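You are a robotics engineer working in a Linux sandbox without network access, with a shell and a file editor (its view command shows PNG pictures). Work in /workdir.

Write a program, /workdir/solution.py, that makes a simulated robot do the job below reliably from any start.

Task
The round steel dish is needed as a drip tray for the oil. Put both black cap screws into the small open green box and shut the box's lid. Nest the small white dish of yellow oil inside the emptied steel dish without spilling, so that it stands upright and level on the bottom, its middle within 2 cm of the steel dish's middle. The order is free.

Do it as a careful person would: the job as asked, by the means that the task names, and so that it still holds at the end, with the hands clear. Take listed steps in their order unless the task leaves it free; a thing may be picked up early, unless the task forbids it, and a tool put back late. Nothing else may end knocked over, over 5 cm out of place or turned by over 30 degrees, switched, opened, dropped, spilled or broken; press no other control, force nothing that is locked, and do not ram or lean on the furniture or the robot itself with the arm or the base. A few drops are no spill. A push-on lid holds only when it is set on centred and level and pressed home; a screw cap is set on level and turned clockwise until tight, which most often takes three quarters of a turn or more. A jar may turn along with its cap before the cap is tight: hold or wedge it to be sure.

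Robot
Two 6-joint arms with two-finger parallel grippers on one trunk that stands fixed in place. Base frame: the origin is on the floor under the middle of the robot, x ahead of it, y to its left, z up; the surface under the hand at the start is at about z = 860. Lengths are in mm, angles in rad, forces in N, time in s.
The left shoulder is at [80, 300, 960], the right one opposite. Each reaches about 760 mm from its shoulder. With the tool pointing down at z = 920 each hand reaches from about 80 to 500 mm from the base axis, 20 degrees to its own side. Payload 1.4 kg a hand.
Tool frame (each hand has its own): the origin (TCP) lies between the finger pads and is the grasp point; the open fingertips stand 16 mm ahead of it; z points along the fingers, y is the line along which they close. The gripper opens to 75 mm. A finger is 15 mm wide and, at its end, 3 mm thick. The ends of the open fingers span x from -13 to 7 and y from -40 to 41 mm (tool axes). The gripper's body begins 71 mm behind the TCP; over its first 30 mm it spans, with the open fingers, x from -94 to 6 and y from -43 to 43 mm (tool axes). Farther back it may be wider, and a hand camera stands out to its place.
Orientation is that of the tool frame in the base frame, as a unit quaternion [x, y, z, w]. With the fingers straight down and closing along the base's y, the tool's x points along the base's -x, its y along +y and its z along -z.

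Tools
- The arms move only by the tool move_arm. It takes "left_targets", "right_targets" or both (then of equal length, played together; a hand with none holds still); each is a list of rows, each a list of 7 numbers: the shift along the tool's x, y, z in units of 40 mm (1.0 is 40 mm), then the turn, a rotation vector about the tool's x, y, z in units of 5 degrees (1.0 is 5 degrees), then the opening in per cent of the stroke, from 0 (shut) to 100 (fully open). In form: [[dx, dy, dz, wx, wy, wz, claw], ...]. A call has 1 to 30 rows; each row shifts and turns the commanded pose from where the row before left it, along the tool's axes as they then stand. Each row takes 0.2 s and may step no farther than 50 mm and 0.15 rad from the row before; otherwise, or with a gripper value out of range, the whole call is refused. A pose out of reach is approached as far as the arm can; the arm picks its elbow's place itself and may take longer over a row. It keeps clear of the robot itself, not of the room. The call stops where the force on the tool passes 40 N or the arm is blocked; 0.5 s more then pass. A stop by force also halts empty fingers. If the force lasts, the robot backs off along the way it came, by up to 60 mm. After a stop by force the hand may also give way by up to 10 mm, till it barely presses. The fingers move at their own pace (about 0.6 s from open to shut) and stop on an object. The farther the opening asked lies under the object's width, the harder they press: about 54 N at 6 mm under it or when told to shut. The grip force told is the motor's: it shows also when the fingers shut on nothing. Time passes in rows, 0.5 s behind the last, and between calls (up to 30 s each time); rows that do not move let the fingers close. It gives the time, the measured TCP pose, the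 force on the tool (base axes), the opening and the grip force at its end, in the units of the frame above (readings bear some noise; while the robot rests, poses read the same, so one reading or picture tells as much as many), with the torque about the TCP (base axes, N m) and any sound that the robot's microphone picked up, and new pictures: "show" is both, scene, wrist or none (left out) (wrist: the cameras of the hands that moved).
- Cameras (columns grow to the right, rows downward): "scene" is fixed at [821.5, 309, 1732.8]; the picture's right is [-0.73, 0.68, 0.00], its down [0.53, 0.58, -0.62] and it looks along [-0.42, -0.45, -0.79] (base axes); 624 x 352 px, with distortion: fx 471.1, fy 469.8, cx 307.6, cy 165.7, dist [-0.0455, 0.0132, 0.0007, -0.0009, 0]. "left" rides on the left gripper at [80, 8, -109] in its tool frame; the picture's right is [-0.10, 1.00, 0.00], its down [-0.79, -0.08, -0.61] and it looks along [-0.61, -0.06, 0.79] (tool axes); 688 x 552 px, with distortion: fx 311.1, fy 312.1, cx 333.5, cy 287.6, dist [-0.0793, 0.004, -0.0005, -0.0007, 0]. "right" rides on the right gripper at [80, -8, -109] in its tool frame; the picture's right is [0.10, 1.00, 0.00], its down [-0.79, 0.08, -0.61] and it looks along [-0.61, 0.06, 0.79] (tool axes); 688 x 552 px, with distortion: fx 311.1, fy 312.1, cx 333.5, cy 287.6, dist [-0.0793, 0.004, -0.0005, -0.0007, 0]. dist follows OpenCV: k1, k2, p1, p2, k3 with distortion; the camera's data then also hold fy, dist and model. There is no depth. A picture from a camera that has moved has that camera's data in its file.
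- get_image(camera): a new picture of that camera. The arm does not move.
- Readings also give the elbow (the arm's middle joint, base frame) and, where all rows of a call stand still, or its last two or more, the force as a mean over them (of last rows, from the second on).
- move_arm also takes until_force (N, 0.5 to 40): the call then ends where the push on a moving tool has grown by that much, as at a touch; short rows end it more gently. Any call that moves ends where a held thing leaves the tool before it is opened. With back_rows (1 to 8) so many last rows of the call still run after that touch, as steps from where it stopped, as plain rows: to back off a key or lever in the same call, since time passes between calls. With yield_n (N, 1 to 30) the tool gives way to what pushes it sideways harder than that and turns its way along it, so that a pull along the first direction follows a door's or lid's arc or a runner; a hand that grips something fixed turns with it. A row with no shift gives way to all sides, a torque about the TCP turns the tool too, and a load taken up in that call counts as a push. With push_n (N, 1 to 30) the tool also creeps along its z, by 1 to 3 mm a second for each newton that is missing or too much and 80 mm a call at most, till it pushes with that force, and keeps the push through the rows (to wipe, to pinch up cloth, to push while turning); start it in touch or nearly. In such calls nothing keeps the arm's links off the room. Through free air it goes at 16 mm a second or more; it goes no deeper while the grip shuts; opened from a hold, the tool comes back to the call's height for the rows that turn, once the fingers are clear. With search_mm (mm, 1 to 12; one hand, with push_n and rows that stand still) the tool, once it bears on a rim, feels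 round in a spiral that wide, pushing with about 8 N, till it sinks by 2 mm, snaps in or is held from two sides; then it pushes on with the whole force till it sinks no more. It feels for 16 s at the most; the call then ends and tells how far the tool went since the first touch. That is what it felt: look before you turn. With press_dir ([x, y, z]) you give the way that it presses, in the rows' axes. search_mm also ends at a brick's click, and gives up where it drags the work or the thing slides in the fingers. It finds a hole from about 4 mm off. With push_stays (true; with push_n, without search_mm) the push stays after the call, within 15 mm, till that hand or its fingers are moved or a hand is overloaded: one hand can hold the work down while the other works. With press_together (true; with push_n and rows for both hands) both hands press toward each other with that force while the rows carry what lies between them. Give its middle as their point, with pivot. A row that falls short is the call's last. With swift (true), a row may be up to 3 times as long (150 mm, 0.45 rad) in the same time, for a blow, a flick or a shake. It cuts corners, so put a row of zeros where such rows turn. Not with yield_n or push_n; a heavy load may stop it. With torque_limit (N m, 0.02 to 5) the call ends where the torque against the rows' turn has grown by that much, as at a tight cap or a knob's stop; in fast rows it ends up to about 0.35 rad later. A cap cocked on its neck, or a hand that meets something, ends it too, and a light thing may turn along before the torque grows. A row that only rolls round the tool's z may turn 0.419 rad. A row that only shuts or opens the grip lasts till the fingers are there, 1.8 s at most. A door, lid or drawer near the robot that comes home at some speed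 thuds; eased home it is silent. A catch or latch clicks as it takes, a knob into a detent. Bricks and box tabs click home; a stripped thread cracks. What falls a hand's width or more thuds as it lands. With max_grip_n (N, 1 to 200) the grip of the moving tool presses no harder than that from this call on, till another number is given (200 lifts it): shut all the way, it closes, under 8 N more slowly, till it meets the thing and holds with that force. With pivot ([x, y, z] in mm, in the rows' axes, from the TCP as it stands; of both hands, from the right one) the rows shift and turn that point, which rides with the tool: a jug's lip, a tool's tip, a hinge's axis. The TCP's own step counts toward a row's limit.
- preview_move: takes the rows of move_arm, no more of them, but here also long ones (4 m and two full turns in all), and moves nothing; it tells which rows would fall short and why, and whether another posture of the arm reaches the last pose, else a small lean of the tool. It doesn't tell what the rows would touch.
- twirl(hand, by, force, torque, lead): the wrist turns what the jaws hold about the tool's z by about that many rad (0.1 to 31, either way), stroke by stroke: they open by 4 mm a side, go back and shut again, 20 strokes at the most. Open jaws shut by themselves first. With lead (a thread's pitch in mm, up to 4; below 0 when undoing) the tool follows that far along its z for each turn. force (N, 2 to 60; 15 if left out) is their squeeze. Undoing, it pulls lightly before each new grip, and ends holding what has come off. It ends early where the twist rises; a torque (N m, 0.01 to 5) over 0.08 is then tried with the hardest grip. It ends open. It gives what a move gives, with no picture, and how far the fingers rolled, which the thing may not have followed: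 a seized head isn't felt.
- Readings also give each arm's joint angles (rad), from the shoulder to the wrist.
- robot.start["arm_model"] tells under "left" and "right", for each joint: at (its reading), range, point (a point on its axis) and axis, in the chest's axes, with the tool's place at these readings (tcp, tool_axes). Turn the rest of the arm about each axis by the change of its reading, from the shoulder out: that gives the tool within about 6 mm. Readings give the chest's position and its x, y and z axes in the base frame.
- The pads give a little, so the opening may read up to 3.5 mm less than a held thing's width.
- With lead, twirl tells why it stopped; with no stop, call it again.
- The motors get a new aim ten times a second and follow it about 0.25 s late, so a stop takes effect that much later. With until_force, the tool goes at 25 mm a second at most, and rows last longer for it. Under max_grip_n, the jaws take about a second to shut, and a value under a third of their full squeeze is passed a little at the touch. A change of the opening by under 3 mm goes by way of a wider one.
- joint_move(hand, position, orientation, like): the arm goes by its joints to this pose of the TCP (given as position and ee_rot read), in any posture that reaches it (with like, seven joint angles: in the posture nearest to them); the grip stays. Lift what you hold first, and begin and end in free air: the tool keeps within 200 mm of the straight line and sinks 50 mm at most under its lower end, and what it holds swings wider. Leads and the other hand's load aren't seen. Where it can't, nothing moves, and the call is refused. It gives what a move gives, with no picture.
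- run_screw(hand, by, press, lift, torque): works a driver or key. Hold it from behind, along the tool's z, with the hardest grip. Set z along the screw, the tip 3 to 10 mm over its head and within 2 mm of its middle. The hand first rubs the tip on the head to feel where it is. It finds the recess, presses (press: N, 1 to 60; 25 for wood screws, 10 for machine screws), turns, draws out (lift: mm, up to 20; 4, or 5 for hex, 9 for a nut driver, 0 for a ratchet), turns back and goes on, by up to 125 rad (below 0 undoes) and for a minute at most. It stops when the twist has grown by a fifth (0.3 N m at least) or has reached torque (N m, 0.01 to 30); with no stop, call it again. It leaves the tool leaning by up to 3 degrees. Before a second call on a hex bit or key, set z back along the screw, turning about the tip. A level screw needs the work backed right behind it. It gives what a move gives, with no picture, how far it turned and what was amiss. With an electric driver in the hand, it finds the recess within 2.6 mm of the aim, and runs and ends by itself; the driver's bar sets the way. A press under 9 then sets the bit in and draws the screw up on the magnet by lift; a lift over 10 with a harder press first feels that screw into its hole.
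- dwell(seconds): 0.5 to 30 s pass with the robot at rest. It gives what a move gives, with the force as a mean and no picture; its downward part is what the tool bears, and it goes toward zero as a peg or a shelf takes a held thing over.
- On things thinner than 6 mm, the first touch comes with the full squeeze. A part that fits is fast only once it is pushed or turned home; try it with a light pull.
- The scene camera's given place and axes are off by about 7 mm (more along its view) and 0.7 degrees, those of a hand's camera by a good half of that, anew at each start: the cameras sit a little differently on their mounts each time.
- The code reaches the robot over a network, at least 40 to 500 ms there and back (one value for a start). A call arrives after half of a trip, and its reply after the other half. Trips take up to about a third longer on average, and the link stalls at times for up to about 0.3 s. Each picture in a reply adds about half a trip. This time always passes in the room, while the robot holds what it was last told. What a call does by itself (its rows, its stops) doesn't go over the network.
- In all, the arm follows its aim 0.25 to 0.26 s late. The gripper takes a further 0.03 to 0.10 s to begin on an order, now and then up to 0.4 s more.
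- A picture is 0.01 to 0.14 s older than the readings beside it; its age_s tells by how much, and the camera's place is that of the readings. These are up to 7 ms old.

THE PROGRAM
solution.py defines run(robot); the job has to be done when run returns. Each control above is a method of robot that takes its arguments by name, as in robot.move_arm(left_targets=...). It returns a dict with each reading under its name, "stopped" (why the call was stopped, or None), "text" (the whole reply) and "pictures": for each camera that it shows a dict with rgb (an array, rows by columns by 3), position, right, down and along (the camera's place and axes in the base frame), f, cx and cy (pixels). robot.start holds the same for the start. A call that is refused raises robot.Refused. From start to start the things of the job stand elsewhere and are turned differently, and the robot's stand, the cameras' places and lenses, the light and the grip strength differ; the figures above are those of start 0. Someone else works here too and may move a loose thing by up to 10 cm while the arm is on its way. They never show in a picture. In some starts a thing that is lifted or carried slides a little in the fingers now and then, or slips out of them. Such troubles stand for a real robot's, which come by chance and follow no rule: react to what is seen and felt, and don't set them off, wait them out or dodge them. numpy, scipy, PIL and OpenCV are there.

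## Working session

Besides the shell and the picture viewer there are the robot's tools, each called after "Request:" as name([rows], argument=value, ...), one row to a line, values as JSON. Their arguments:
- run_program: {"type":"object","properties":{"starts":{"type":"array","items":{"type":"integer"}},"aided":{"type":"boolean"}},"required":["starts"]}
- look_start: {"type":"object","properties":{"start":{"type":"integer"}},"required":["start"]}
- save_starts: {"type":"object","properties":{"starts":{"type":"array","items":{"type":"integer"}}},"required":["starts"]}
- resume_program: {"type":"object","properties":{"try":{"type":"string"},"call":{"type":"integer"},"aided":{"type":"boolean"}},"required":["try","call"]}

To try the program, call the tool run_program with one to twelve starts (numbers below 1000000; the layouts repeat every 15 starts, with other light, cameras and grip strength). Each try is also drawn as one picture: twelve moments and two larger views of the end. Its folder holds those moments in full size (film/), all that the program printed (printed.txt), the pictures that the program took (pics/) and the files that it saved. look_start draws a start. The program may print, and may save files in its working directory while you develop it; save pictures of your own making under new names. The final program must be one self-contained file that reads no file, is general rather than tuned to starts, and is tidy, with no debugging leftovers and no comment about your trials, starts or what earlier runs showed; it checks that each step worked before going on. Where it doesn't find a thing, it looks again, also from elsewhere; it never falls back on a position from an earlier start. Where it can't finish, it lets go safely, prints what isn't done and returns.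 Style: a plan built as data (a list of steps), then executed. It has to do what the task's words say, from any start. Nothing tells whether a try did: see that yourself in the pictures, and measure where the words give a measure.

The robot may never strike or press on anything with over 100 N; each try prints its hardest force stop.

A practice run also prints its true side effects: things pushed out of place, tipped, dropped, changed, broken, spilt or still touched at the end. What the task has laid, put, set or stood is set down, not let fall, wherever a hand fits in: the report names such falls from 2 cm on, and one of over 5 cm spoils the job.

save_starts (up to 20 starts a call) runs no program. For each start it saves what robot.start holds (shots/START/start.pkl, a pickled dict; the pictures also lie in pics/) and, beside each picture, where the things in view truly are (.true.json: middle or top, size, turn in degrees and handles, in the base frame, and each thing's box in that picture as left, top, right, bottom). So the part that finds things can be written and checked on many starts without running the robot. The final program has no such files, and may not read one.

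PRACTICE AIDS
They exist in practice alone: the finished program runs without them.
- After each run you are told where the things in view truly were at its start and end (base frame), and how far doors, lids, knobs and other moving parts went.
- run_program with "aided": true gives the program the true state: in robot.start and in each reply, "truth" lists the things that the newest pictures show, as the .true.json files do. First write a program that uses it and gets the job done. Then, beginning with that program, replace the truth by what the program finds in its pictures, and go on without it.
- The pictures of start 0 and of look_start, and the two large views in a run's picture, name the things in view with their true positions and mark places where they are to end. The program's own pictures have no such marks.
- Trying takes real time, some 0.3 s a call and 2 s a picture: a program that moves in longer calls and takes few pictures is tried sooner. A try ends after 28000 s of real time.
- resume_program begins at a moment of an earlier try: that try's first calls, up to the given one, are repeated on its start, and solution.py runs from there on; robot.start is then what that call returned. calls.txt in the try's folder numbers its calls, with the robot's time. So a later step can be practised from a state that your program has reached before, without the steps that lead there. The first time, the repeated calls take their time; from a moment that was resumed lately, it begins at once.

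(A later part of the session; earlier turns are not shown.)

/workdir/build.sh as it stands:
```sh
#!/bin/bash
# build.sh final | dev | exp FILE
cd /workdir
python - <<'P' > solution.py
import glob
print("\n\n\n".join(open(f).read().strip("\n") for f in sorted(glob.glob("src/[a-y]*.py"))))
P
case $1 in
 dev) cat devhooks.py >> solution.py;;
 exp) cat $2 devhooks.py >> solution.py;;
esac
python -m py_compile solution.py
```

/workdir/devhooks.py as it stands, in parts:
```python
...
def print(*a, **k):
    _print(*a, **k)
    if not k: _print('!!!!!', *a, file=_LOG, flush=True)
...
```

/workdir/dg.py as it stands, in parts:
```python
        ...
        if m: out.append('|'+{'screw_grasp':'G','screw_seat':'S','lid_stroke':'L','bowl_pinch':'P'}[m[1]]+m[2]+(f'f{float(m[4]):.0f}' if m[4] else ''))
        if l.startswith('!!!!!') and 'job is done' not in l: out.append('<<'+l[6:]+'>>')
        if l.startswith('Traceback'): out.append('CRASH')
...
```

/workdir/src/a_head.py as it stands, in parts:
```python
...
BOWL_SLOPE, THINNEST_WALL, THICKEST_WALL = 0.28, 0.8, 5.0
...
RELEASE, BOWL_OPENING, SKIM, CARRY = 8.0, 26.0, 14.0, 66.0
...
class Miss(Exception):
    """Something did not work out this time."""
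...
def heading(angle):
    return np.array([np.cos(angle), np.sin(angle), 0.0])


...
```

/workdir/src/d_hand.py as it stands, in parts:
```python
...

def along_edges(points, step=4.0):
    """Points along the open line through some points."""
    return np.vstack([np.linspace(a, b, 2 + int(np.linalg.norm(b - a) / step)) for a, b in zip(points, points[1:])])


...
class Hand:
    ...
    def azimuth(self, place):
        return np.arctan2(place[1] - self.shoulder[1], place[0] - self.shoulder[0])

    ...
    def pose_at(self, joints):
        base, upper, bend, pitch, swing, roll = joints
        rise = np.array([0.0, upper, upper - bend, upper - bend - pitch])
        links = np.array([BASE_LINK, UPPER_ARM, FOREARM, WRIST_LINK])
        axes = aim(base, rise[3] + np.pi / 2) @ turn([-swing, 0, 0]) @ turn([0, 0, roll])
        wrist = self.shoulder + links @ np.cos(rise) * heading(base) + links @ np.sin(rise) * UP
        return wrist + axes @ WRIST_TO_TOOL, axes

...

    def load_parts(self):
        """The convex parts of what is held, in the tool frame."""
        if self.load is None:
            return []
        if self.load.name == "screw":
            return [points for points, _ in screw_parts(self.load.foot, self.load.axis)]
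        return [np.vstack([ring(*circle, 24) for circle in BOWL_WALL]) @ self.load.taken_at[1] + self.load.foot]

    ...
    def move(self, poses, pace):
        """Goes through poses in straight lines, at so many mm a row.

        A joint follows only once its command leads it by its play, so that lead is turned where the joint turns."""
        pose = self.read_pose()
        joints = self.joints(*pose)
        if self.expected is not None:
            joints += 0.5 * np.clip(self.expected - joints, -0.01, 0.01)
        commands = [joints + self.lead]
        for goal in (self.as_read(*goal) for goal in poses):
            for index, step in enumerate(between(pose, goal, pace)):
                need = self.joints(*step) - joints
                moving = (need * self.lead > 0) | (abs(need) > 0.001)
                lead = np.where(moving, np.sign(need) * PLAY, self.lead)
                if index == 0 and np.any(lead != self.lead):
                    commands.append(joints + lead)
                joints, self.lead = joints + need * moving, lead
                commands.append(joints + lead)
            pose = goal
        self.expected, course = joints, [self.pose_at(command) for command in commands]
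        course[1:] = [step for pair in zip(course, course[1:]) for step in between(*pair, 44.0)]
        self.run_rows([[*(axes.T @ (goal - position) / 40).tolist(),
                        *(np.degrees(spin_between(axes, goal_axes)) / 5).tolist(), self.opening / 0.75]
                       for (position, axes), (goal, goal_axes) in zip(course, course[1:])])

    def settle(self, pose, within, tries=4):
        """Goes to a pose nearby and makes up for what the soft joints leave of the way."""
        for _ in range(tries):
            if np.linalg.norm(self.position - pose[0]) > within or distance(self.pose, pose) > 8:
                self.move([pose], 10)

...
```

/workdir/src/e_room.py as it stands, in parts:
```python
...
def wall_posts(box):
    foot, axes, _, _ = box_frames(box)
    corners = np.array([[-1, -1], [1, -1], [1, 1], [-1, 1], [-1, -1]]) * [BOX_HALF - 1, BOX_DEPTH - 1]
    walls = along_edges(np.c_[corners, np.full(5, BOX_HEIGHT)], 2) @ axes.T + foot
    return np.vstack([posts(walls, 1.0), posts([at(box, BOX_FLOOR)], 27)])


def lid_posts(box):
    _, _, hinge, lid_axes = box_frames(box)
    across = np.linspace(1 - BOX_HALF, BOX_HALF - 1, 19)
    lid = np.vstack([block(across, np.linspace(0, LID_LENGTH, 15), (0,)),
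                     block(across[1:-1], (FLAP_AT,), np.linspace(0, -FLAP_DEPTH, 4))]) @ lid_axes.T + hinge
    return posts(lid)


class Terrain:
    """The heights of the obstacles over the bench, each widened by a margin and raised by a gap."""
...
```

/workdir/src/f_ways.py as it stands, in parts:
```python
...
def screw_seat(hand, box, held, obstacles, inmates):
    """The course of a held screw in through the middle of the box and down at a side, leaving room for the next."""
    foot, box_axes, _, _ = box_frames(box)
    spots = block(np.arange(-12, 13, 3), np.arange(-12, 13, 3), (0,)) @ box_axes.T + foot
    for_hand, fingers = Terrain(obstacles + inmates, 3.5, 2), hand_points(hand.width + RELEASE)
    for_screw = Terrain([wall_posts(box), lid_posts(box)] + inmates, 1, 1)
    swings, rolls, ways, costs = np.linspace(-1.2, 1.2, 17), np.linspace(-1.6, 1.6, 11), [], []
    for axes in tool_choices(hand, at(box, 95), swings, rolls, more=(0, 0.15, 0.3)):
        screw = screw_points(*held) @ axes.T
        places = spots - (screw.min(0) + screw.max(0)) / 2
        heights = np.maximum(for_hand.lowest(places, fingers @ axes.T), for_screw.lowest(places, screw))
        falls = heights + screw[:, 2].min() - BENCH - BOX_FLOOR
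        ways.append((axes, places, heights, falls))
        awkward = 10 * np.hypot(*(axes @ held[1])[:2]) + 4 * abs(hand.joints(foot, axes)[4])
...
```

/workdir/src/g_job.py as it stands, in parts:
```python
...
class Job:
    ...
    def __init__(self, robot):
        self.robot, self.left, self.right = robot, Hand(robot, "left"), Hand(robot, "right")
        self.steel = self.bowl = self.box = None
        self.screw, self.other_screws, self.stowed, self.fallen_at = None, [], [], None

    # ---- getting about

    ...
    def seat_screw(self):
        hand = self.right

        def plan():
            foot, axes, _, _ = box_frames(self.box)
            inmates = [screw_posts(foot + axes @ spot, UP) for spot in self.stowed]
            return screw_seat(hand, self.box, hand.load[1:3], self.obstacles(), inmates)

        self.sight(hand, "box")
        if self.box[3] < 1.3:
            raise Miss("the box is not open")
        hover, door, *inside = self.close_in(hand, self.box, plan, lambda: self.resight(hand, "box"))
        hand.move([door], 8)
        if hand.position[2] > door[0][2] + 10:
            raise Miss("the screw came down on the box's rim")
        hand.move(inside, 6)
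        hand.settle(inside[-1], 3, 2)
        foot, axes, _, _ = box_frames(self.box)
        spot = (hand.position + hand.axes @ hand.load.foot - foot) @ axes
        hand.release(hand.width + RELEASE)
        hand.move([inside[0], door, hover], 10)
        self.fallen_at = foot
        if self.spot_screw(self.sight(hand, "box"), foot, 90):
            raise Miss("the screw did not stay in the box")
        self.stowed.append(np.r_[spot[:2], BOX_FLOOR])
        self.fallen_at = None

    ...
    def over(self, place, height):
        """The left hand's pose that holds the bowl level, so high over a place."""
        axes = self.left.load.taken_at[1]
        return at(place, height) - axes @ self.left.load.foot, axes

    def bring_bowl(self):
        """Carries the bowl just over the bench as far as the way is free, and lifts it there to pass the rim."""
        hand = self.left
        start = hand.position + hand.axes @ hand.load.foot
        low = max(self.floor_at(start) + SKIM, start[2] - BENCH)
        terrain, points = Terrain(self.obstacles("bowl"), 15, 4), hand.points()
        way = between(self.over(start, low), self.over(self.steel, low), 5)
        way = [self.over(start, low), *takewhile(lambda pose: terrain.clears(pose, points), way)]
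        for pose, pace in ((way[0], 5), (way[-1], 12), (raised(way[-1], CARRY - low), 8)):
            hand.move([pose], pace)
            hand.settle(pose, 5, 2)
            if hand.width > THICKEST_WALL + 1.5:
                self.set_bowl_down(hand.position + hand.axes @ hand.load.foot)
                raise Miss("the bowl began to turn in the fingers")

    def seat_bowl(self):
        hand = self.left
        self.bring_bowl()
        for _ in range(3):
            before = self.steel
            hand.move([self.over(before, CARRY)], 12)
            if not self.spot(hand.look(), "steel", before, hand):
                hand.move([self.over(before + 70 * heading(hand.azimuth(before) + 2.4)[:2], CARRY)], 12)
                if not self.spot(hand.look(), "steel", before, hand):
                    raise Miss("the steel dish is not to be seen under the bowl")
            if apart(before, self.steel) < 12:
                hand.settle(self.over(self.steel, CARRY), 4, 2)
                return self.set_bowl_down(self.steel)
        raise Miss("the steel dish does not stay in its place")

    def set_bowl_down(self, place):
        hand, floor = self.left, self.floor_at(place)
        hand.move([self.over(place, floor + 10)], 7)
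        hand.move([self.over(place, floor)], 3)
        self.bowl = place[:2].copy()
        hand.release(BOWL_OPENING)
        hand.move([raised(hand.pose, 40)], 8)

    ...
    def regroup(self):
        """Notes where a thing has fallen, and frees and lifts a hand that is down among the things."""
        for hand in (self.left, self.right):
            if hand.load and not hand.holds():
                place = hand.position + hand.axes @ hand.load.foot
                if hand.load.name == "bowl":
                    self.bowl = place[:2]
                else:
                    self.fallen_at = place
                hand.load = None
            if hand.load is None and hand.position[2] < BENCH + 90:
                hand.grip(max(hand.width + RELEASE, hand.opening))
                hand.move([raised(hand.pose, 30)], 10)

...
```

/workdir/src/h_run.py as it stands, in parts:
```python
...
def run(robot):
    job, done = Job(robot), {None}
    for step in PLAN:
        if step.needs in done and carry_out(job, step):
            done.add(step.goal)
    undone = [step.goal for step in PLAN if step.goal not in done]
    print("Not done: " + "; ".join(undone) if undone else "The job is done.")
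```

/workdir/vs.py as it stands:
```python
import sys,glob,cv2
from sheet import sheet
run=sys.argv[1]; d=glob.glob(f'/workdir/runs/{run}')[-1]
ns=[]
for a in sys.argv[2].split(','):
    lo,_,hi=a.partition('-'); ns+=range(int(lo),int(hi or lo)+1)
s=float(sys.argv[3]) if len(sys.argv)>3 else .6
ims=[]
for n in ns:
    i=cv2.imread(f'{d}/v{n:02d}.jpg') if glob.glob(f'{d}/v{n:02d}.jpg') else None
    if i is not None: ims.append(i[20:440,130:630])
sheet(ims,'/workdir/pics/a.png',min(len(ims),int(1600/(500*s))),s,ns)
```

```bash
cd /workdir && python - <<'P'
def edit(p, *pairs):
    s=open(p).read()
    for a,b in pairs:
        assert s.count(a)==1,(p,a,s.count(a))
        s=s.replace(a,b)
    open(p,'w').write(s)
edit('src/d_hand.py',
("def along_edges(points, step=4.0):",
'''def eased(commands):
    """The commands with their last steps drawn out into ever shorter ones, so that the arm stops without a bounce."""
    count = len(commands) - 1
    tail = min(count, 3)
    moments = np.r_[np.arange(count - tail), count - tail * np.linspace(1, 0, 2 * tail + 1) ** 2]
    return np.transpose([np.interp(moments, np.arange(count + 1), angles) for angles in np.transpose(commands)])


def along_edges(points, step=4.0):'''),
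("self.expected, course = joints, [self.pose_at(command) for command in commands]",
 "self.expected = joints\n        course = [self.pose_at(command) for command in (eased(commands) if pace > 12 else commands)]"))
edit('src/f_ways.py',
("for_screw = Terrain([wall_posts(box), lid_posts(box)] + inmates, 1, 1)",
 "for_screw = Terrain([wall_posts(box), lid_posts(box)] + [inmate + [0, 0, 2, 4] for inmate in inmates], 1, 1)"))
edit('src/g_job.py',
("        hand.move(inside, 6)\n        hand.settle(inside[-1], 3, 2)\n","        hand.move(inside, 6)\n"),
("        self.screw, self.other_screws, self.stowed, self.fallen_at = None, [], [], None\n",
 "        self.screw, self.other_screws, self.stowed, self.fallen_at = None, [], [], None\n        self.bowl_slipped = False\n"),
('''    def bring_bowl(self):
''','''    def carry_bowl(self, pose, pace):
        """Moves the bowl to a pose; where the opening tells that it has turned in the fingers, it is set down."""
        hand = self.left
        hand.move([pose], pace)
        if hand.width > THICKEST_WALL + 1.5:
            self.bowl_slipped = True
            self.set_bowl_down(hand.load_place())
            raise Miss("the bowl turned in the fingers")

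    def bring_bowl(self):
'''),
("        start = hand.position + hand.axes @ hand.load.foot\n","        start = hand.load_place()\n"),
('''            hand.move([pose], pace)
            hand.settle(pose, 5, 2)
            if hand.width > THICKEST_WALL + 1.5:
                self.set_bowl_down(hand.position + hand.axes @ hand.load.foot)
                raise Miss("the bowl began to turn in the fingers")
''','''            self.carry_bowl(pose, pace)
            hand.settle(pose, 5, 2)
'''),
("hand.move([self.over(before, CARRY)], 12)","self.carry_bowl(self.over(before, CARRY), 12)"),
("hand.move([self.over(before + 70 * heading(hand.azimuth(before) + 2.4)[:2], CARRY)], 12)","self.carry_bowl(self.over(before + 70 * heading(hand.azimuth(before) + 2.4)[:2], CARRY), 12)"),
("spot = (hand.position + hand.axes @ hand.load.foot - foot) @ axes","spot = (hand.load_place() - foot) @ axes"),
('''                place = hand.position + hand.axes @ hand.load.foot
                if hand.load.name == "bowl":
                    self.bowl = place[:2]
                else:
                    self.fallen_at = place
''','''                if hand.load.name == "bowl":
                    self.bowl, self.bowl_slipped = hand.load_place()[:2], True
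                else:
                    self.fallen_at = hand.load_place()
'''))
edit('src/d_hand.py',
('''    def load_parts(self):
''','''    def load_place(self):
        return self.position + self.axes @ self.load.foot

    def load_parts(self):
'''))
edit('src/h_run.py',
('''    print("Not done: " + "; ".join(undone) if undone else "The job is done.")''',
'''    print("Not done: " + "; ".join(undone) if undone else "All steps are done.")
    if job.bowl_slipped:
        print("The bowl slipped on the way, so oil may have been spilt.")'''))
P
sed -i "s/'job is done' not in l/'steps are done' not in l/" dg.py
./build.sh dev && time python mock.py
```

```text
grasp 29 | _seat 34 f2| grasp 34 | _seat 34 f5| troke 37 | troke 20 | pinch 23 | All steps are done.
0 t 141 pics 21 cpu 14
grasp 34 | _seat 32 f2| grasp 37 | _seat 40 f5| troke 29 | troke 14 | pinch 43 | All steps are done.
1 t 137 pics 21 cpu 14
grasp 34 | _seat 32 f8| grasp 37 | _seat 43 f7| troke 72 | troke 40 | pinch 43 | All steps are done.
2 t 138 pics 21 cpu 16
grasp 23 | _seat 37 f3| grasp 29 | _seat 23 f8| troke 72 | troke 26 | pinch 28 | All steps are done.
3 t 137 pics 21 cpu 15
grasp 37 | _seat 49 f12| grasp 43 | _seat 54 f16| troke 77 | troke 54 | pinch 32 | All steps are done.
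4 t 135 pics 21 cpu 27
grasp 34 | _seat 34 f4| grasp 37 | _seat 23 f6| troke 32 | troke 20 | pinch 43 | All steps are done.
5 t 133 pics 21 cpu 15
grasp 20 | _seat 46 f15| grasp 23 | _seat 49 f17| troke 57 | troke 46 | pinch 38 | All steps are done.
6 t 134 pics 21 cpu 14
grasp 20 | _seat 29 f2| grasp 23 | _seat 11 f5| troke 37 | troke 17 | pinch 38 | All steps are done.
7 t 134 pics 21 cpu 14
grasp 34 | _seat 40 f5| grasp 37 | _seat 32 f10| troke 34 | troke 29 | pinch 43 | All steps are done.
8 t 136 pics 21 cpu 14
grasp 29 | _seat 63 f32| grasp 34 | _seat 63 f35| troke 54 | troke 52 | pinch 48 | All steps are done.
9 t 140 pics 21 cpu 14
grasp 34 | _seat 37 f1| grasp 37 | _seat 20 f4| troke 66 | troke 26 | pinch 43 | All steps are done.
10 t 144 pics 21 cpu 15
grasp 17 | _seat 14 f3| grasp 20 | _seat 20 f8| troke 32 | troke 26 | pinch 20 | All steps are done.
11 t 139 pics 21 cpu 17
grasp 54 | _seat 29 f23| grasp 60 | _seat 34 f2| troke 54 | troke 23 | pinch 43 | All steps are done.
12 t 141 pics 21 cpu 19
grasp 34 | _seat 43 f9| grasp 37 | _seat 32 f10| troke 49 | troke 37 | pinch 43 | All steps are done.
13 t 137 pics 21 cpu 17
grasp 17 | _seat 29 f1| grasp 20 | _seat 23 f5| troke 32 | troke 23 | pinch 23 | All steps are done.
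14 t 137 pics 21 cpu 17
real	4m2.440s
user	3m55.186s
sys	0m10.167s
```

Request:
run_program(starts=[229,264,231,237,227,235], aided=true)

```text
start 229: the program ran to its end; ended at 214 s after 91 calls; force stops 0; side effects: none; picture: runs/035_start229/film.png
truly, at the start (base frame, mm): cap screw middle [580.0, 25.0, 890.0], turned -90.0 degrees; cap screw middle [580.0, -25.0, 890.0], turned -90.0 degrees; cap screw box lid middle [724.0, -176.0, 941.0], turned to 120.0 degrees (shut 0.0, open 150.0); dish of linseed oil middle [485.0, 163.0, 875.0], turned 97.0 degrees; parts dish top [580.0, 0.0, 874.0], turned -90.0 degrees; cap screw box middle [684.0, -193.0, 887.0], turned 113.0 degrees; steel parts dish middle [580.0, 0.0, 881.0], turned -90.0 degrees; lock washer box lid middle [753.0, 249.0, 903.0], turned to -0.0 degrees (shut 0.0, open 150.0); lock washer box middle [755.0, 249.0, 881.0], turned -100.0 degrees; button middle [756.0, -350.0, 884.0], slid to -0.0 (shut 0.0, open 2.0); wood moisture meter middle [775.0, -350.0, 872.0], turned -90.0 degrees; taper plug box middle [793.0, 144.0, 887.0], turned -91.0 degrees; taper plug box lid middle [795.0, 144.0, 914.0], turned to -0.0 degrees (shut 0.0, open 150.0); parts scale tare button middle [739.0, -565.0, 879.0], slid to -0.0 (shut 0.0, open 2.0)
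truly, at the end (base frame, mm): cap screw box top [684.0, -195.0, 862.0], turned 113.0 degrees; cap screw box lid middle [682.0, -196.0, 915.0], turned to -0.0 degrees (shut 0.0, open 150.0); dish of linseed oil middle [585.0, -1.0, 889.0], turned 105.0 degrees; parts dish top [580.0, 0.0, 874.0], turned -90.0 degrees; cap screw box middle [684.0, -195.0, 887.0], turned 113.0 degrees; steel parts dish middle [580.0, 0.0, 881.0], turned -90.0 degrees; lock washer box lid middle [753.0, 249.0, 903.0], turned to -0.0 degrees (shut 0.0, open 150.0); lock washer box middle [755.0, 249.0, 881.0], turned -100.0 degrees; button middle [756.0, -350.0, 884.0], slid to -0.0 (shut 0.0, open 2.0); wood moisture meter middle [775.0, -350.0, 872.0], turned -90.0 degrees; taper plug box lid middle [795.0, 144.0, 914.0], turned to -0.0 degrees (shut 0.0, open 150.0); taper plug box middle [793.0, 144.0, 887.0], turned -91.0 degrees
truly, parts that move: cap screw box lid turns from 0 (shut) to 150 (open) degrees: 120 at the start, -0 to 120 on the way, -0 at the end; lock washer box lid turns from 0 (shut) to 150 (open) degrees: -0 at the start, -0 to -0 on the way, -0 at the end; button slides from 0 (shut) to 2 (open) mm: -0 at the start, -0 to -0 on the way, -0 at the end; taper plug box lid turns from 0 (shut) to 150 (open) degrees: -0 at the start, -0 to -0 on the way, -0 at the end; parts scale tare button slides from 0 (shut) to 2 (open) mm: -0 at the start, -0 to -0 on the way, -0 at the end; clamp arm turns from 0 (shut) to 90 (open) degrees: -0 at the start, -0 to -0 on the way, -0 at the end; clamp lever turns from 0 (shut) to 40 (open) degrees: -0 at the start, -0 to -0 on the way, -0 at the end
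All steps are done.

start 264: the program ran to its end; ended at 188 s after 86 calls; force stops 0; side effects: none; picture: runs/035_start264/film.png
truly, at the start (base frame, mm): cap screw middle [580.0, -75.0, 890.0], turned -90.0 degrees; cap screw middle [580.0, -125.0, 890.0], turned -90.0 degrees; cap screw box lid middle [670.0, -343.0, 941.0], turned to 120.0 degrees (shut 0.0, open 150.0); dish of linseed oil middle [610.0, 62.0, 875.0], turned 6.0 degrees; parts dish top [580.0, -100.0, 874.0], turned -90.0 degrees; steel parts dish middle [580.0, -100.0, 881.0], turned -90.0 degrees; cap screw box middle [713.0, -343.0, 887.0], turned -89.0 degrees; lock washer box lid middle [753.0, 149.0, 903.0], turned to -0.0 degrees (shut 0.0, open 150.0); button middle [756.0, -450.0, 884.0], slid to -0.0 (shut 0.0, open 2.0); lock washer box middle [755.0, 149.0, 881.0], turned -100.0 degrees; wood moisture meter middle [775.0, -450.0, 872.0], turned -90.0 degrees
truly, at the end (base frame, mm): cap screw box top [713.0, -343.0, 862.0], turned -99.0 degrees; cap screw box lid middle [716.0, -344.0, 915.0], turned to -0.0 degrees (shut 0.0, open 150.0); dish of linseed oil middle [582.0, -101.0, 889.0], turned 12.0 degrees; parts dish top [580.0, -100.0, 874.0], turned -90.0 degrees; steel parts dish middle [580.0, -100.0, 881.0], turned -90.0 degrees; cap screw box middle [713.0, -343.0, 887.0], turned -99.0 degrees; lock washer box lid middle [753.0, 149.0, 903.0], turned to -0.0 degrees (shut 0.0, open 150.0); lock washer box middle [755.0, 149.0, 881.0], turned -100.0 degrees; button middle [756.0, -450.0, 884.0], slid to -0.0 (shut 0.0, open 2.0); wood moisture meter middle [775.0, -450.0, 872.0], turned -90.0 degrees
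truly, parts that move: cap screw box lid turns from 0 (shut) to 150 (open) degrees: 120 at the start, -0 to 138.1 on the way, -0 at the end; lock washer box lid turns from 0 (shut) to 150 (open) degrees: -0 at the start, -0 to -0 on the way, -0 at the end; button slides from 0 (shut) to 2 (open) mm: -0 at the start, -0 to -0 on the way, -0 at the end; taper plug box lid turns from 0 (shut) to 150 (open) degrees: -0 at the start, -0 to -0 on the way, -0 at the end; clamp arm turns from 0 (shut) to 90 (open) degrees: -0 at the start, -0 to -0 on the way, -0 at the end; clamp lever turns from 0 (shut) to 40 (open) degrees: -0 at the start, -0 to -0 on the way, -0 at the end; parts scale tare button slides from 0 (shut) to 2 (open) mm: -0 at the start, -0 to -0 on the way, -0 at the end
All steps are done.

start 231: the program ran to its end; ended at 192 s after 96 calls; force stops 0; side effects: none; picture: runs/035_start231/film.png
truly, at the start (base frame, mm): cap screw middle [530.0, -75.0, 890.0], turned -90.0 degrees; cap screw middle [530.0, -125.0, 890.0], turned -90.0 degrees; cap screw box lid middle [681.0, -200.0, 941.0], turned to 120.0 degrees (shut 0.0, open 150.0); dish of linseed oil middle [511.0, 176.0, 875.0], turned 117.0 degrees; parts dish top [530.0, -100.0, 874.0], turned -90.0 degrees; steel parts dish middle [530.0, -100.0, 881.0], turned -90.0 degrees; cap screw box middle [682.0, -243.0, 887.0], turned -179.0 degrees; lock washer box lid middle [703.0, 149.0, 903.0], turned to -0.0 degrees (shut 0.0, open 150.0); lock washer box middle [705.0, 149.0, 881.0], turned -100.0 degrees; button middle [706.0, -450.0, 884.0], slid to -0.0 (shut 0.0, open 2.0); wood moisture meter middle [725.0, -450.0, 872.0], turned -90.0 degrees; screw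 bag middle [851.0, 267.0, 871.0], turned -90.0 degrees; taper plug box middle [743.0, 44.0, 887.0], turned -91.0 degrees; taper plug box lid middle [745.0, 44.0, 914.0], turned to -0.0 degrees (shut 0.0, open 150.0)
truly, at the end (base frame, mm): cap screw box top [681.0, -244.0, 862.0], turned -177.0 degrees; cap screw box lid middle [682.0, -246.0, 915.0], turned to -0.0 degrees (shut 0.0, open 150.0); dish of linseed oil middle [532.0, -101.0, 889.0], turned 118.0 degrees; parts dish top [530.0, -100.0, 874.0], turned -90.0 degrees; steel parts dish middle [530.0, -100.0, 881.0], turned -90.0 degrees; cap screw box middle [681.0, -244.0, 887.0], turned -177.0 degrees; lock washer box lid middle [703.0, 149.0, 903.0], turned to -0.0 degrees (shut 0.0, open 150.0); button middle [706.0, -450.0, 884.0], slid to -0.0 (shut 0.0, open 2.0); lock washer box middle [705.0, 149.0, 881.0], turned -100.0 degrees; wood moisture meter middle [725.0, -450.0, 872.0], turned -90.0 degrees; taper plug box lid middle [745.0, 44.0, 914.0], turned to -0.0 degrees (shut 0.0, open 150.0)
truly, parts that move: cap screw box lid turns from 0 (shut) to 150 (open) degrees: 120 at the start, -0 to 120.1 on the way, -0 at the end; lock washer box lid turns from 0 (shut) to 150 (open) degrees: -0 at the start, -0 to -0 on the way, -0 at the end; button slides from 0 (shut) to 2 (open) mm: -0 at the start, -0 to -0 on the way, -0 at the end; taper plug box lid turns from 0 (shut) to 150 (open) degrees: -0 at the start, -0 to -0 on the way, -0 at the end; clamp arm turns from 0 (shut) to 90 (open) degrees: -0 at the start, -0 to -0 on the way, -0 at the end; clamp lever turns from 0 (shut) to 40 (open) degrees: -0 at the start, -0 to -0 on the way, -0 at the end
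All steps are done.

start 237: the program ran to its end; ended at 232 s after 109 calls; force stops 0; side effects: none; picture: runs/035_start237/film.png
truly, at the start (base frame, mm): cap screw middle [630.0, 75.0, 890.0], turned -90.0 degrees; cap screw box top [504.0, -171.0, 862.0], turned 150.0 degrees; cap screw middle [630.0, 25.0, 890.0], turned -90.0 degrees; cap screw box lid middle [526.0, -134.0, 941.0], turned to 120.0 degrees (shut 0.0, open 150.0); dish of linseed oil middle [652.0, 258.0, 875.0], turned -41.0 degrees; parts dish top [630.0, 50.0, 874.0], turned -90.0 degrees; cap screw box middle [504.0, -171.0, 887.0], turned 150.0 degrees; steel parts dish middle [630.0, 50.0, 881.0], turned -90.0 degrees; lock washer box lid middle [803.0, 299.0, 903.0], turned to -0.0 degrees (shut 0.0, open 150.0); lock washer box middle [805.0, 299.0, 881.0], turned -100.0 degrees; button middle [806.0, -300.0, 884.0], slid to -0.0 (shut 0.0, open 2.0); wood moisture meter middle [825.0, -300.0, 872.0], turned -90.0 degrees; parts scale tare button middle [789.0, -515.0, 879.0], slid to -0.0 (shut 0.0, open 2.0)
truly, at the end (base frame, mm): cap screw box top [505.0, -171.0, 862.0], turned 150.0 degrees; cap screw box lid middle [504.0, -173.0, 915.0], turned to -0.0 degrees (shut 0.0, open 150.0); dish of linseed oil middle [632.0, 49.0, 889.0], turned -37.0 degrees; parts dish top [630.0, 50.0, 874.0], turned -90.0 degrees; cap screw box middle [505.0, -171.0, 887.0], turned 150.0 degrees; steel parts dish middle [630.0, 50.0, 881.0], turned -90.0 degrees; lock washer box lid middle [803.0, 299.0, 903.0], turned to -0.0 degrees (shut 0.0, open 150.0); lock washer box middle [805.0, 299.0, 881.0], turned -100.0 degrees
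truly, parts that move: cap screw box lid turns from 0 (shut) to 150 (open) degrees: 120 at the start, -0 to 120 on the way, -0 at the end; lock washer box lid turns from 0 (shut) to 150 (open) degrees: -0 at the start, -0 to -0 on the way, -0 at the end; button slides from 0 (shut) to 2 (open) mm: -0 at the start, -0 to -0 on the way, -0 at the end; parts scale tare button slides from 0 (shut) to 2 (open) mm: -0 at the start, -0 to -0 on the way, -0 at the end; taper plug box lid turns from 0 (shut) to 150 (open) degrees: -0 at the start, -0 to -0 on the way, -0 at the end; clamp arm turns from 0 (shut) to 90 (open) degrees: -0 at the start, -0 to -0 on the way, -0 at the end; clamp lever turns from 0 (shut) to 40 (open) degrees: -0 at the start, -0 to -0 on the way, -0 at the end
All steps are done.

start 227: the program ran to its end; ended at 175 s after 87 calls; force stops 0; side effects: none; picture: runs/035_start227/film.png
truly, at the start (base frame, mm): cap screw middle [580.0, -25.0, 890.0], turned -90.0 degrees; cap screw box top [624.0, -350.0, 862.0], turned 46.0 degrees; cap screw middle [580.0, -75.0, 890.0], turned -90.0 degrees; cap screw box lid middle [655.0, -380.0, 941.0], turned to 120.0 degrees (shut 0.0, open 150.0); dish of linseed oil middle [541.0, 118.0, 875.0], turned -74.0 degrees; parts dish top [580.0, -50.0, 874.0], turned -90.0 degrees; cap screw box middle [624.0, -350.0, 887.0], turned 46.0 degrees; steel parts dish middle [580.0, -50.0, 881.0], turned -90.0 degrees; lock washer box lid middle [753.0, 199.0, 903.0], turned to -0.0 degrees (shut 0.0, open 150.0); lock washer box middle [755.0, 199.0, 881.0], turned -100.0 degrees; button middle [756.0, -400.0, 884.0], slid to -0.0 (shut 0.0, open 2.0); wood moisture meter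 middle [775.0, -400.0, 872.0], turned -90.0 degrees; taper plug box middle [793.0, 94.0, 887.0], turned -91.0 degrees; taper plug box lid middle [795.0, 94.0, 914.0], turned to -0.0 degrees (shut 0.0, open 150.0)
truly, at the end (base frame, mm): cap screw box top [625.0, -353.0, 862.0], turned 43.0 degrees; cap screw box lid middle [623.0, -352.0, 915.0], turned to -0.0 degrees (shut 0.0, open 150.0); dish of linseed oil middle [586.0, -52.0, 889.0], turned -78.0 degrees; parts dish top [580.0, -50.0, 874.0], turned -90.0 degrees; cap screw box middle [625.0, -353.0, 887.0], turned 43.0 degrees; steel parts dish middle [580.0, -50.0, 881.0], turned -90.0 degrees; lock washer box lid middle [753.0, 199.0, 903.0], turned to -0.0 degrees (shut 0.0, open 150.0); button middle [756.0, -400.0, 884.0], slid to -0.0 (shut 0.0, open 2.0); lock washer box middle [755.0, 199.0, 881.0], turned -100.0 degrees; wood moisture meter middle [775.0, -400.0, 872.0], turned -90.0 degrees
truly, parts that move: cap screw box lid turns from 0 (shut) to 150 (open) degrees: 120 at the start, -0 to 120 on the way, -0 at the end; lock washer box lid turns from 0 (shut) to 150 (open) degrees: -0 at the start, -0 to -0 on the way, -0 at the end; button slides from 0 (shut) to 2 (open) mm: -0 at the start, -0 to -0 on the way, -0 at the end; taper plug box lid turns from 0 (shut) to 150 (open) degrees: -0 at the start, -0 to -0 on the way, -0 at the end; clamp arm turns from 0 (shut) to 90 (open) degrees: -0 at the start, -0 to -0 on the way, -0 at the end; clamp lever turns from 0 (shut) to 40 (open) degrees: -0 at the start, -0 to -0 on the way, -0 at the end; parts scale tare button slides from 0 (shut) to 2 (open) mm: -0 at the start, -0 to -0 on the way, -0 at the end
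All steps are done.

start 235: the program ran to its end; ended at 269 s after 125 calls; force stops 0; side effects: none; picture: runs/035_start235/film.png
truly, at the start (base frame, mm): cap screw middle [580.0, -25.0, 890.0], turned -90.0 degrees; cap screw middle [580.0, -75.0, 890.0], turned -90.0 degrees; cap screw box lid middle [599.0, -371.0, 941.0], turned to 120.0 degrees (shut 0.0, open 150.0); dish of linseed oil middle [493.0, 254.0, 875.0], turned 97.0 degrees; parts dish top [580.0, -50.0, 874.0], turned -90.0 degrees; cap screw box middle [565.0, -344.0, 887.0], turned 52.0 degrees; steel parts dish middle [580.0, -50.0, 881.0], turned -90.0 degrees; lock washer box lid middle [753.0, 199.0, 903.0], turned to -0.0 degrees (shut 0.0, open 150.0); button middle [756.0, -400.0, 884.0], slid to -0.0 (shut 0.0, open 2.0); lock washer box middle [755.0, 199.0, 881.0], turned -100.0 degrees; wood moisture meter middle [775.0, -400.0, 872.0], turned -90.0 degrees; taper plug box middle [793.0, 94.0, 887.0], turned -91.0 degrees; taper plug box lid middle [795.0, 94.0, 914.0], turned to -0.0 degrees (shut 0.0, open 150.0)
truly, at the end (base frame, mm): cap screw box top [564.0, -342.0, 862.0], turned 51.0 degrees; cap screw box lid middle [562.0, -341.0, 915.0], turned to -0.0 degrees (shut 0.0, open 150.0); dish of linseed oil middle [584.0, -53.0, 889.0], turned 100.0 degrees; parts dish top [580.0, -50.0, 874.0], turned -90.0 degrees; cap screw box middle [564.0, -342.0, 887.0], turned 51.0 degrees; steel parts dish middle [580.0, -50.0, 881.0], turned -90.0 degrees; lock washer box lid middle [753.0, 199.0, 903.0], turned to -0.0 degrees (shut 0.0, open 150.0); button middle [756.0, -400.0, 884.0], slid to -0.0 (shut 0.0, open 2.0); lock washer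 box middle [755.0, 199.0, 881.0], turned -100.0 degrees; wood moisture meter middle [775.0, -400.0, 872.0], turned -90.0 degrees
truly, parts that move: cap screw box lid turns from 0 (shut) to 150 (open) degrees: 120 at the start, -0 to 120.3 on the way, -0 at the end; lock washer box lid turns from 0 (shut) to 150 (open) degrees: -0 at the start, -0 to -0 on the way, -0 at the end; button slides from 0 (shut) to 2 (open) mm: -0 at the start, -0 to -0 on the way, -0 at the end; taper plug box lid turns from 0 (shut) to 150 (open) degrees: -0 at the start, -0 to -0 on the way, -0 at the end; clamp arm turns from 0 (shut) to 90 (open) degrees: -0 at the start, -0 to -0 on the way, -0 at the end; clamp lever turns from 0 (shut) to 40 (open) degrees: -0 at the start, -0 to -0 on the way, -0 at the end; parts scale tare button slides from 0 (shut) to 2 (open) mm: -0 at the start, -0 to -0 on the way, -0 at the end
survey: the steel dish is not to be seen
All steps are done.
```

```bash
cd /workdir && python dg.py '035*'; sed -n '1,/===== pick_screw/p' runs/035_start235/dbg.txt | cut -c1-150 | grep -v TRUE
```

```text
035_start227 |G37 w10.9 |S40f4 fall13/t12 |G40 w11.2 |S37f16 fall22/t24 |L72 lid44 |L43 lid-0 click |P43 w3.6 b1/2 b10/2 b15/2 b62/2 b64/4 b21/4 b15/4 b14/0
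035_start229 |G37 w11.2 |S46f11 fall21/t15 |G43 w11.2 |S52f12 fall15/t16 |L83 lid40 |L52 lid-0 click |P43 w4.0 b5/3 b14/3 b13/3 b63/3 b69/4 b67/4 b64/2 b34/3 b15/3 b14/0
035_start231 |G20 w11.0 |S49f16 fall21/t28 |G26 [screw 530,-132,890 t0] |G20 w11.0 |S49f26 fall18/t28 |L60 lid38 |L49 lid-0 click |P38 w2.8 b2/2 b10/1 b9/2 b59/2 b65/3 b58/1 b21/0 b14/0
035_start235 v0_steelNONE v1_steelNONE v2_steelNONE v3_steelNONE v4_steelNONE v5_steelNONE v6_steelNONE v7_steelNONE v8_steelNONE <<survey: the steel dish is not to be seen>> |G32 [screw 610,-54,890 t0] |G40 w11.1 |S37f5 fall14/t12 |G37 w11.1 |S20f4 [inbox z883 t19] fall45/t19 |L72 lid43 |L23 lid-0 click |P38 w2.7 b5/3 b9/2 b9/4 b60/3 b58/5 b62/4 b60/2 b17/2 b15/1 b14/0
035_start237 |G54 v2_steelNONE |G57 |G54 w11.1 |S34f26 fall34/t24 |G60 v14_steelNONE v15_steelNONE v16_steelNONE v17_steelNONE w11.0 |S37f2 fall14/t27 |L60 lid45 |L23 lid-0 click |P38 w2.5 b5/3 b8/2 b7/2 b8/1 b61/1 b70/1 b69/1 b63/1 b18/1 b15/1 b14/0
035_start264 |G29 w11.1 |S54f41 [box seat_screw d2 y-6 t0] lid138 fall51/t35 |G32 w11.1 |S49f32 fall48/t19 |L57 lid42 |L49 lid-0 click |P48 w3.9 b1/3 b6/2 b7/2 b15/2 b62/2 b68/1 b68/2 b24/2 b15/2 b14/0
#1 t2.4 l 7r 119.4mm -> [397.6 302.3 999.6] F [-1.7 -0.7 -1.9] w 75.1 
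#2 t4.6 r 7r 120.2mm -> [ 397.2 -301.6 1001.5] F [ 3.4  0.4 -1. ] w 75.1 
  v0 find_steel NONE
  v0 find_bowl lv [-0.  0.] -0.0 n [481.5 259.7] [] m0.92/37
  v0 find_box lv [-0. -0.] 0.0 n [ 558.5 -341.2] [ 52.5 120.7] m1.00/72
  v0 find_steel lv [-0.  0.] -0.0 n [331.7 603.9] [] m0.36/59
#5 t14.5 r 30r 614.3mm -> [363.5 316.1 990.6] F [ -8.8 -22.8  -2.5] w 75.1 
#6 t19.1 r 19r 176.9mm -> [221.  233.6 876.7] F [0.6 3.7 1.1] w 75.1 
  v1 find_steel NONE
#8 t21.4 r 30r 55.0mm -> [219.7 232.5 922.7] F [2.6 6.8 0.5] w 75.1 
#9 t23.2 r 5r 3.2mm -> [217.8 230.3 924.1] F [-1.1 -1.5 -1.8] w 75.1 
  v2 find_steel NONE
#11 t25.3 r 30r 49.2mm -> [217.  231.3 926.1] F [-1.5 -3.1 -2.8] w 75.1 
#12 t26.5 r 2r 0.0mm -> [217.  231.4 926.2] F [ 0.  -3.8 -2.3] w 75.1 
  v3 find_steel NONE
#14 t28.7 r 30r 602.7mm -> [218.  230.3 940.8] F [ 1.1  3.9 -0.8] w 75.1 
#15 t29.7 r 1r 0.0mm -> [218.  230.3 940.9] F [ 0.8  4.  -0.2] w 75.1 
  v4 find_steel NONE
#17 t31.8 r 22r 417.8mm -> [218.  230.4 941.1] F [1.  4.1 0. ] w 75.1 
  v5 find_steel NONE
#19 t34.2 r 30r 706.0mm -> [218.  230.4 941.3] F [ 1.2  3.5 -0.8] w 75.1 
#20 t35.6 r 3r 0.0mm -> [218.2 230.5 941.4] F [ 2.2  3.9 -0.3] w 75.1 
  v6 find_steel NONE
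#22 t37.8 r 16r 231.0mm -> [218.2 230.5 941.6] F [ 1.4  4.4 -0.4] w 75.1 
  v7 find_steel NONE
#24 t40.0 r 30r 644.8mm -> [218.2 230.5 941.7] F [ 0.9  4.  -0.4] w 75.1 
#25 t41.5 r 10r 198.6mm -> [247.  243.4 960.9] F [-3.3 -6.7  0. ] w 75.1 
  v8 find_steel NONE
!!!!! survey: the steel dish is not to be seen
===== regroup
#27 t44.0 l 2r 0.4mm -> [ 397.3  305.2 1001.8] F [2.5 0.6 0.8] w 75.1 
#28 t45.2 r 4r 52.3mm -> [244.5 242.  967.7] F [-0.7 -2.3  0.3] w 75.1 
  v0 find_steel lv [-0. -0.] 0.0 n [569.  -48.6] [] m0.93/86
  v0 find_bowl lv [-0.  0.] -0.0 n [481.9 259.5] [] m0.92/37
  v0 find_box lv [ 0. -0.] 0.0 n [ 558.6 -341.3] [ 52.4 120.4] m0.99/72
===== find_loose_screw
#30 t52.8 r 23r 411.5mm -> [530.8 -65.  985.3] F [-6.8 -2.5 -2.6] w 35.9 
  v9 find_steel lv [0.3 2.9] -1.1 n [584.2 -44.9] [] m0.77/230
  v9 find_screws lv [0.3 2.9] -0.2 n [585.3 -70.1] [] m1.00/62 on_head lv [0.3 2.9] -0.6 n [583.7 -19.7] [] m0.94/56 on_head
  v9 find_screws NONE
===== pick_screw
```

```bash
cd /workdir && ls runs/035_start235/pics | head -20; python - <<'P'
import cv2,glob,numpy as np
f=sorted(glob.glob('runs/035_start235/pics/*scene*.png'))[:4]; print(f)
im=[cv2.imread(x) for x in f]
while len(im)<4: im.append(im[0]*0)
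cv2.imwrite('pics/b.png',np.vstack([np.hstack(im[:2]),np.hstack(im[2:])]))
P
python vs.py '035_start237' 1-18
```

```text
000_left.json
000_left.png
000_right.json
000_right.png
000_scene.json
000_scene.png
003_scene.json
003_scene.png
004_scene.json
004_scene.png
008_right.json
008_right.png
012_right.json
012_right.png
016_right.json
016_right.png
019_right.json
019_right.png
022_right.json
022_right.png
['runs/035_start235/pics/000_scene.png', 'runs/035_start235/pics/003_scene.png', 'runs/035_start235/pics/004_scene.png', 'runs/035_start235/pics/035_scene.png']
```

View /workdir/pics/b.png

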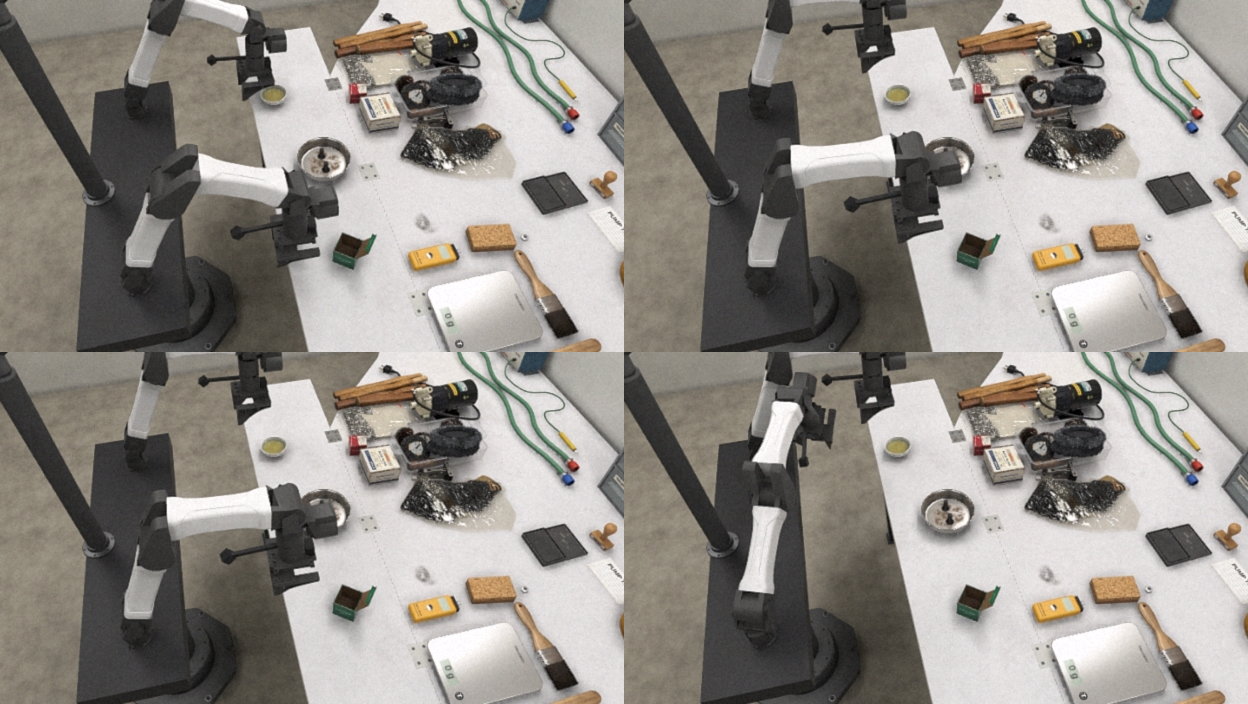

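View /workdir/pics/a.png

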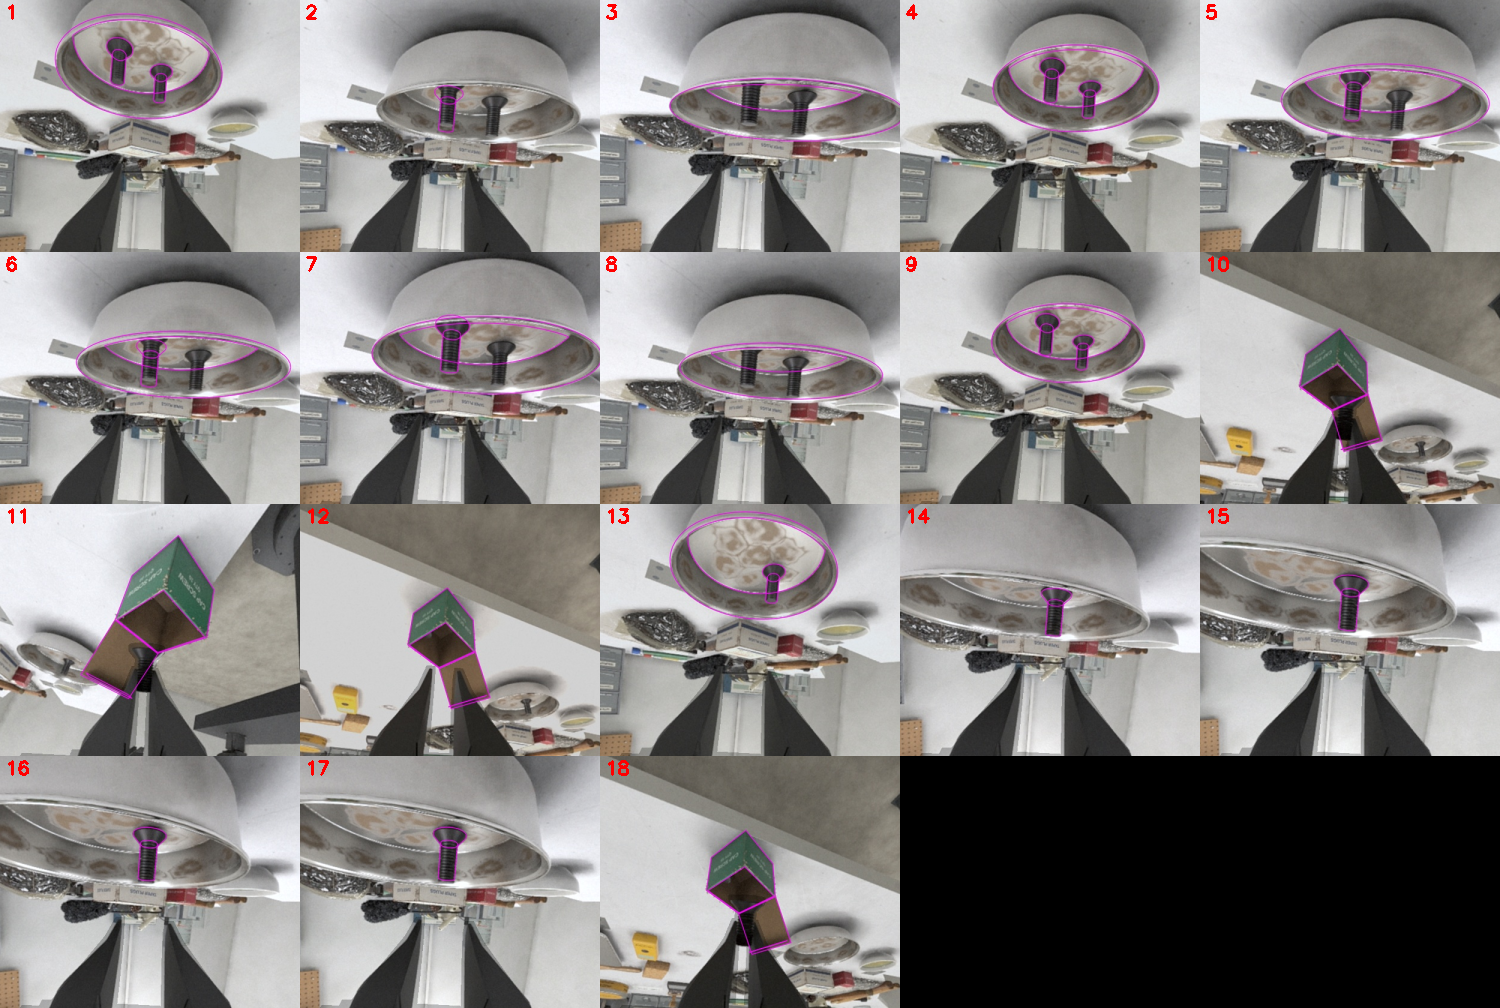

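```bash
cd /workdir && awk '/===== seat_screw/{n++} n>=2' runs/035_start235/dbg.txt | sed -n '1,/lid_stroke/p' | cut -c1-170 | grep -v "box lid"; echo; grep -h "v0 find" runs/0{17,21,22,23,24,31,35}*/dbg.txt | sed -E 's/.*(find_[a-z]+).*(m[0-9.]+\/[0-9]+|NONE)/\1 \2/' | sort | awk '{a[$1]=a[$1]" "$2} END{for(k in a) print k, a[k]}'
```

```text
===== seat_screw
   TRUE cap screw [522.0, -334.0, 977.0] -123.0 14 
#63 t128.2 r 21r 320.3mm -> [ 523.7 -336.6  996.7] F [-5.   0.6 -2.7] w 11.1 
  v18 find_box lv [2.1 1.8] -1.0 n [ 568.8 -344.3] [ 53.7 122.8] m0.96/226
  screw_seat [ 562.7 -349.9  905.2] tilt 20 q [ -5.  45.  44.  72.   9. -43.] open 0.0 fall 4.5
   TRUE cap screw [567.0, -344.0, 952.0] -80.0 20 
#65 t134.7 r 17r 52.7mm -> [ 569.9 -339.8  971.1] F [-6.2  0.5 -3. ] w 11.1 
  v19 find_box lv [1.5 2.8] -1.0 n [ 568.9 -341.8] [ 53.8 120.2] m0.86/332
   TRUE cap screw [567.0, -340.0, 923.0] -80.0 19 
#67 t137.3 r 5r 16.7mm -> [ 570.4 -336.9  943.8] F [8.2 0.4 2. ] w 11.1 
   TRUE cap screw [560.0, -349.0, 883.0] -80.0 19 
#68 t140.3 r 11r 52.5mm -> [ 563.2 -347.3  903.5] F [ 7.  -0.9  1.9] w 11.1 
   TRUE cap screw [555.0, -352.0, 878.0] -83.0 0 
   TRUE cap screw [578.0, -337.0, 878.0] -148.0 0 
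   TRUE cap screw box [564.0, -343.0, 887.0] 51.0 0 
#69 t141.7 r 2r 0.0mm -> [ 563.  -347.4  902.1] F [1.2 0.  1.1] w 18.9 
   TRUE cap screw [577.0, -337.0, 878.0] -148.0 0 
   TRUE cap screw box [563.0, -342.0, 887.0] 51.0 0 
#70 t144.9 r 12r 69.2mm -> [ 569.3 -338.3  971.8] F [-6.9 -0.3 -1.8] w 18.9 
#71 t148.8 r 15r 57.4mm -> [ 524.6 -338.5  997.1] F [6.8 0.2 2.2] w 18.9 
  v20 find_box lv [2.  1.9] -1.8 n [ 566.6 -343.2] [ 53.  120.9] m0.92/261
  v20 find_screws NONE
  v20 find_screws NONE
  v21 find_box lv [2.1 1.9] -2.1 n [ 566.4 -343.1] [ 53.1 121.3] m0.91/262
#74 t151.7 r 2r 0.0mm -> [ 524.3 -338.4  997. ] F [ 6.2 -1.   2.8] w 0.0 
  lid_stroke [ 553.4 -358.5  955.4] tilt 72 q [-24.  56.  74.  31.  66. -16.] open 0.0 

find_box  m0.77/94 m0.91/110 m0.92/141 m0.93/114 m0.94/65 m0.94/79 m0.94/90 m0.94/93 m0.95/108 m0.95/132 m0.95/39 m0.95/73 m0.95/86 m0.96/65 m0.96/65 m0.96/78 m0.96/85 m0.96/91 m0.97/77 m0.97/77 m0.98/45 m0.98/82 m0.98/96 m0.99/72 m0.99/89 m1.00/109 m1.00/117 m1.00/146 m1.00/146 m1.00/42 m1.00/62 m1.00/62 m1.00/72 m1.00/72 m1.00/74 m1.00/83 m1.00/83 m1.00/88
find_steel  NONE NONE NONE NONE NONE m0.36/59 m0.55/120 m0.69/93 m0.71/130 m0.72/109 m0.73/120 m0.75/129 m0.75/165 m0.76/109 m0.76/120 m0.76/132 m0.79/112 m0.79/87 m0.80/128 m0.81/103 m0.81/122 m0.81/126 m0.83/120 m0.86/87 m0.86/87 m0.87/109 m0.88/153 m0.88/154 m0.89/103 m0.89/103 m0.89/111 m0.90/92 m0.91/120 m0.91/124 m0.91/88 m0.92/107 m0.92/123 m0.93/86 m0.94/125 m0.94/138 m0.96/110
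find_bowl  m0.58/59 m0.78/65 m0.88/40 m0.90/51 m0.92/37 m0.92/37 m0.93/54 m0.93/70 m0.94/50 m0.94/50 m0.95/40 m0.95/56 m0.96/48 m0.96/49 m0.96/49 m0.96/71 m0.96/74 m0.97/60 m0.97/68 m0.97/68 m0.97/76 m0.98/47 m0.98/47 m0.98/55 m0.98/55 m0.99/74 m0.99/74 m1.00/41 m1.00/48 m1.00/50 m1.00/50 m1.00/56 m1.00/65 m1.00/72 m1.00/74 m1.00/76 m1.00/77 m1.00/81grep: runs/021*/dbg.txt: No such file or directory
```

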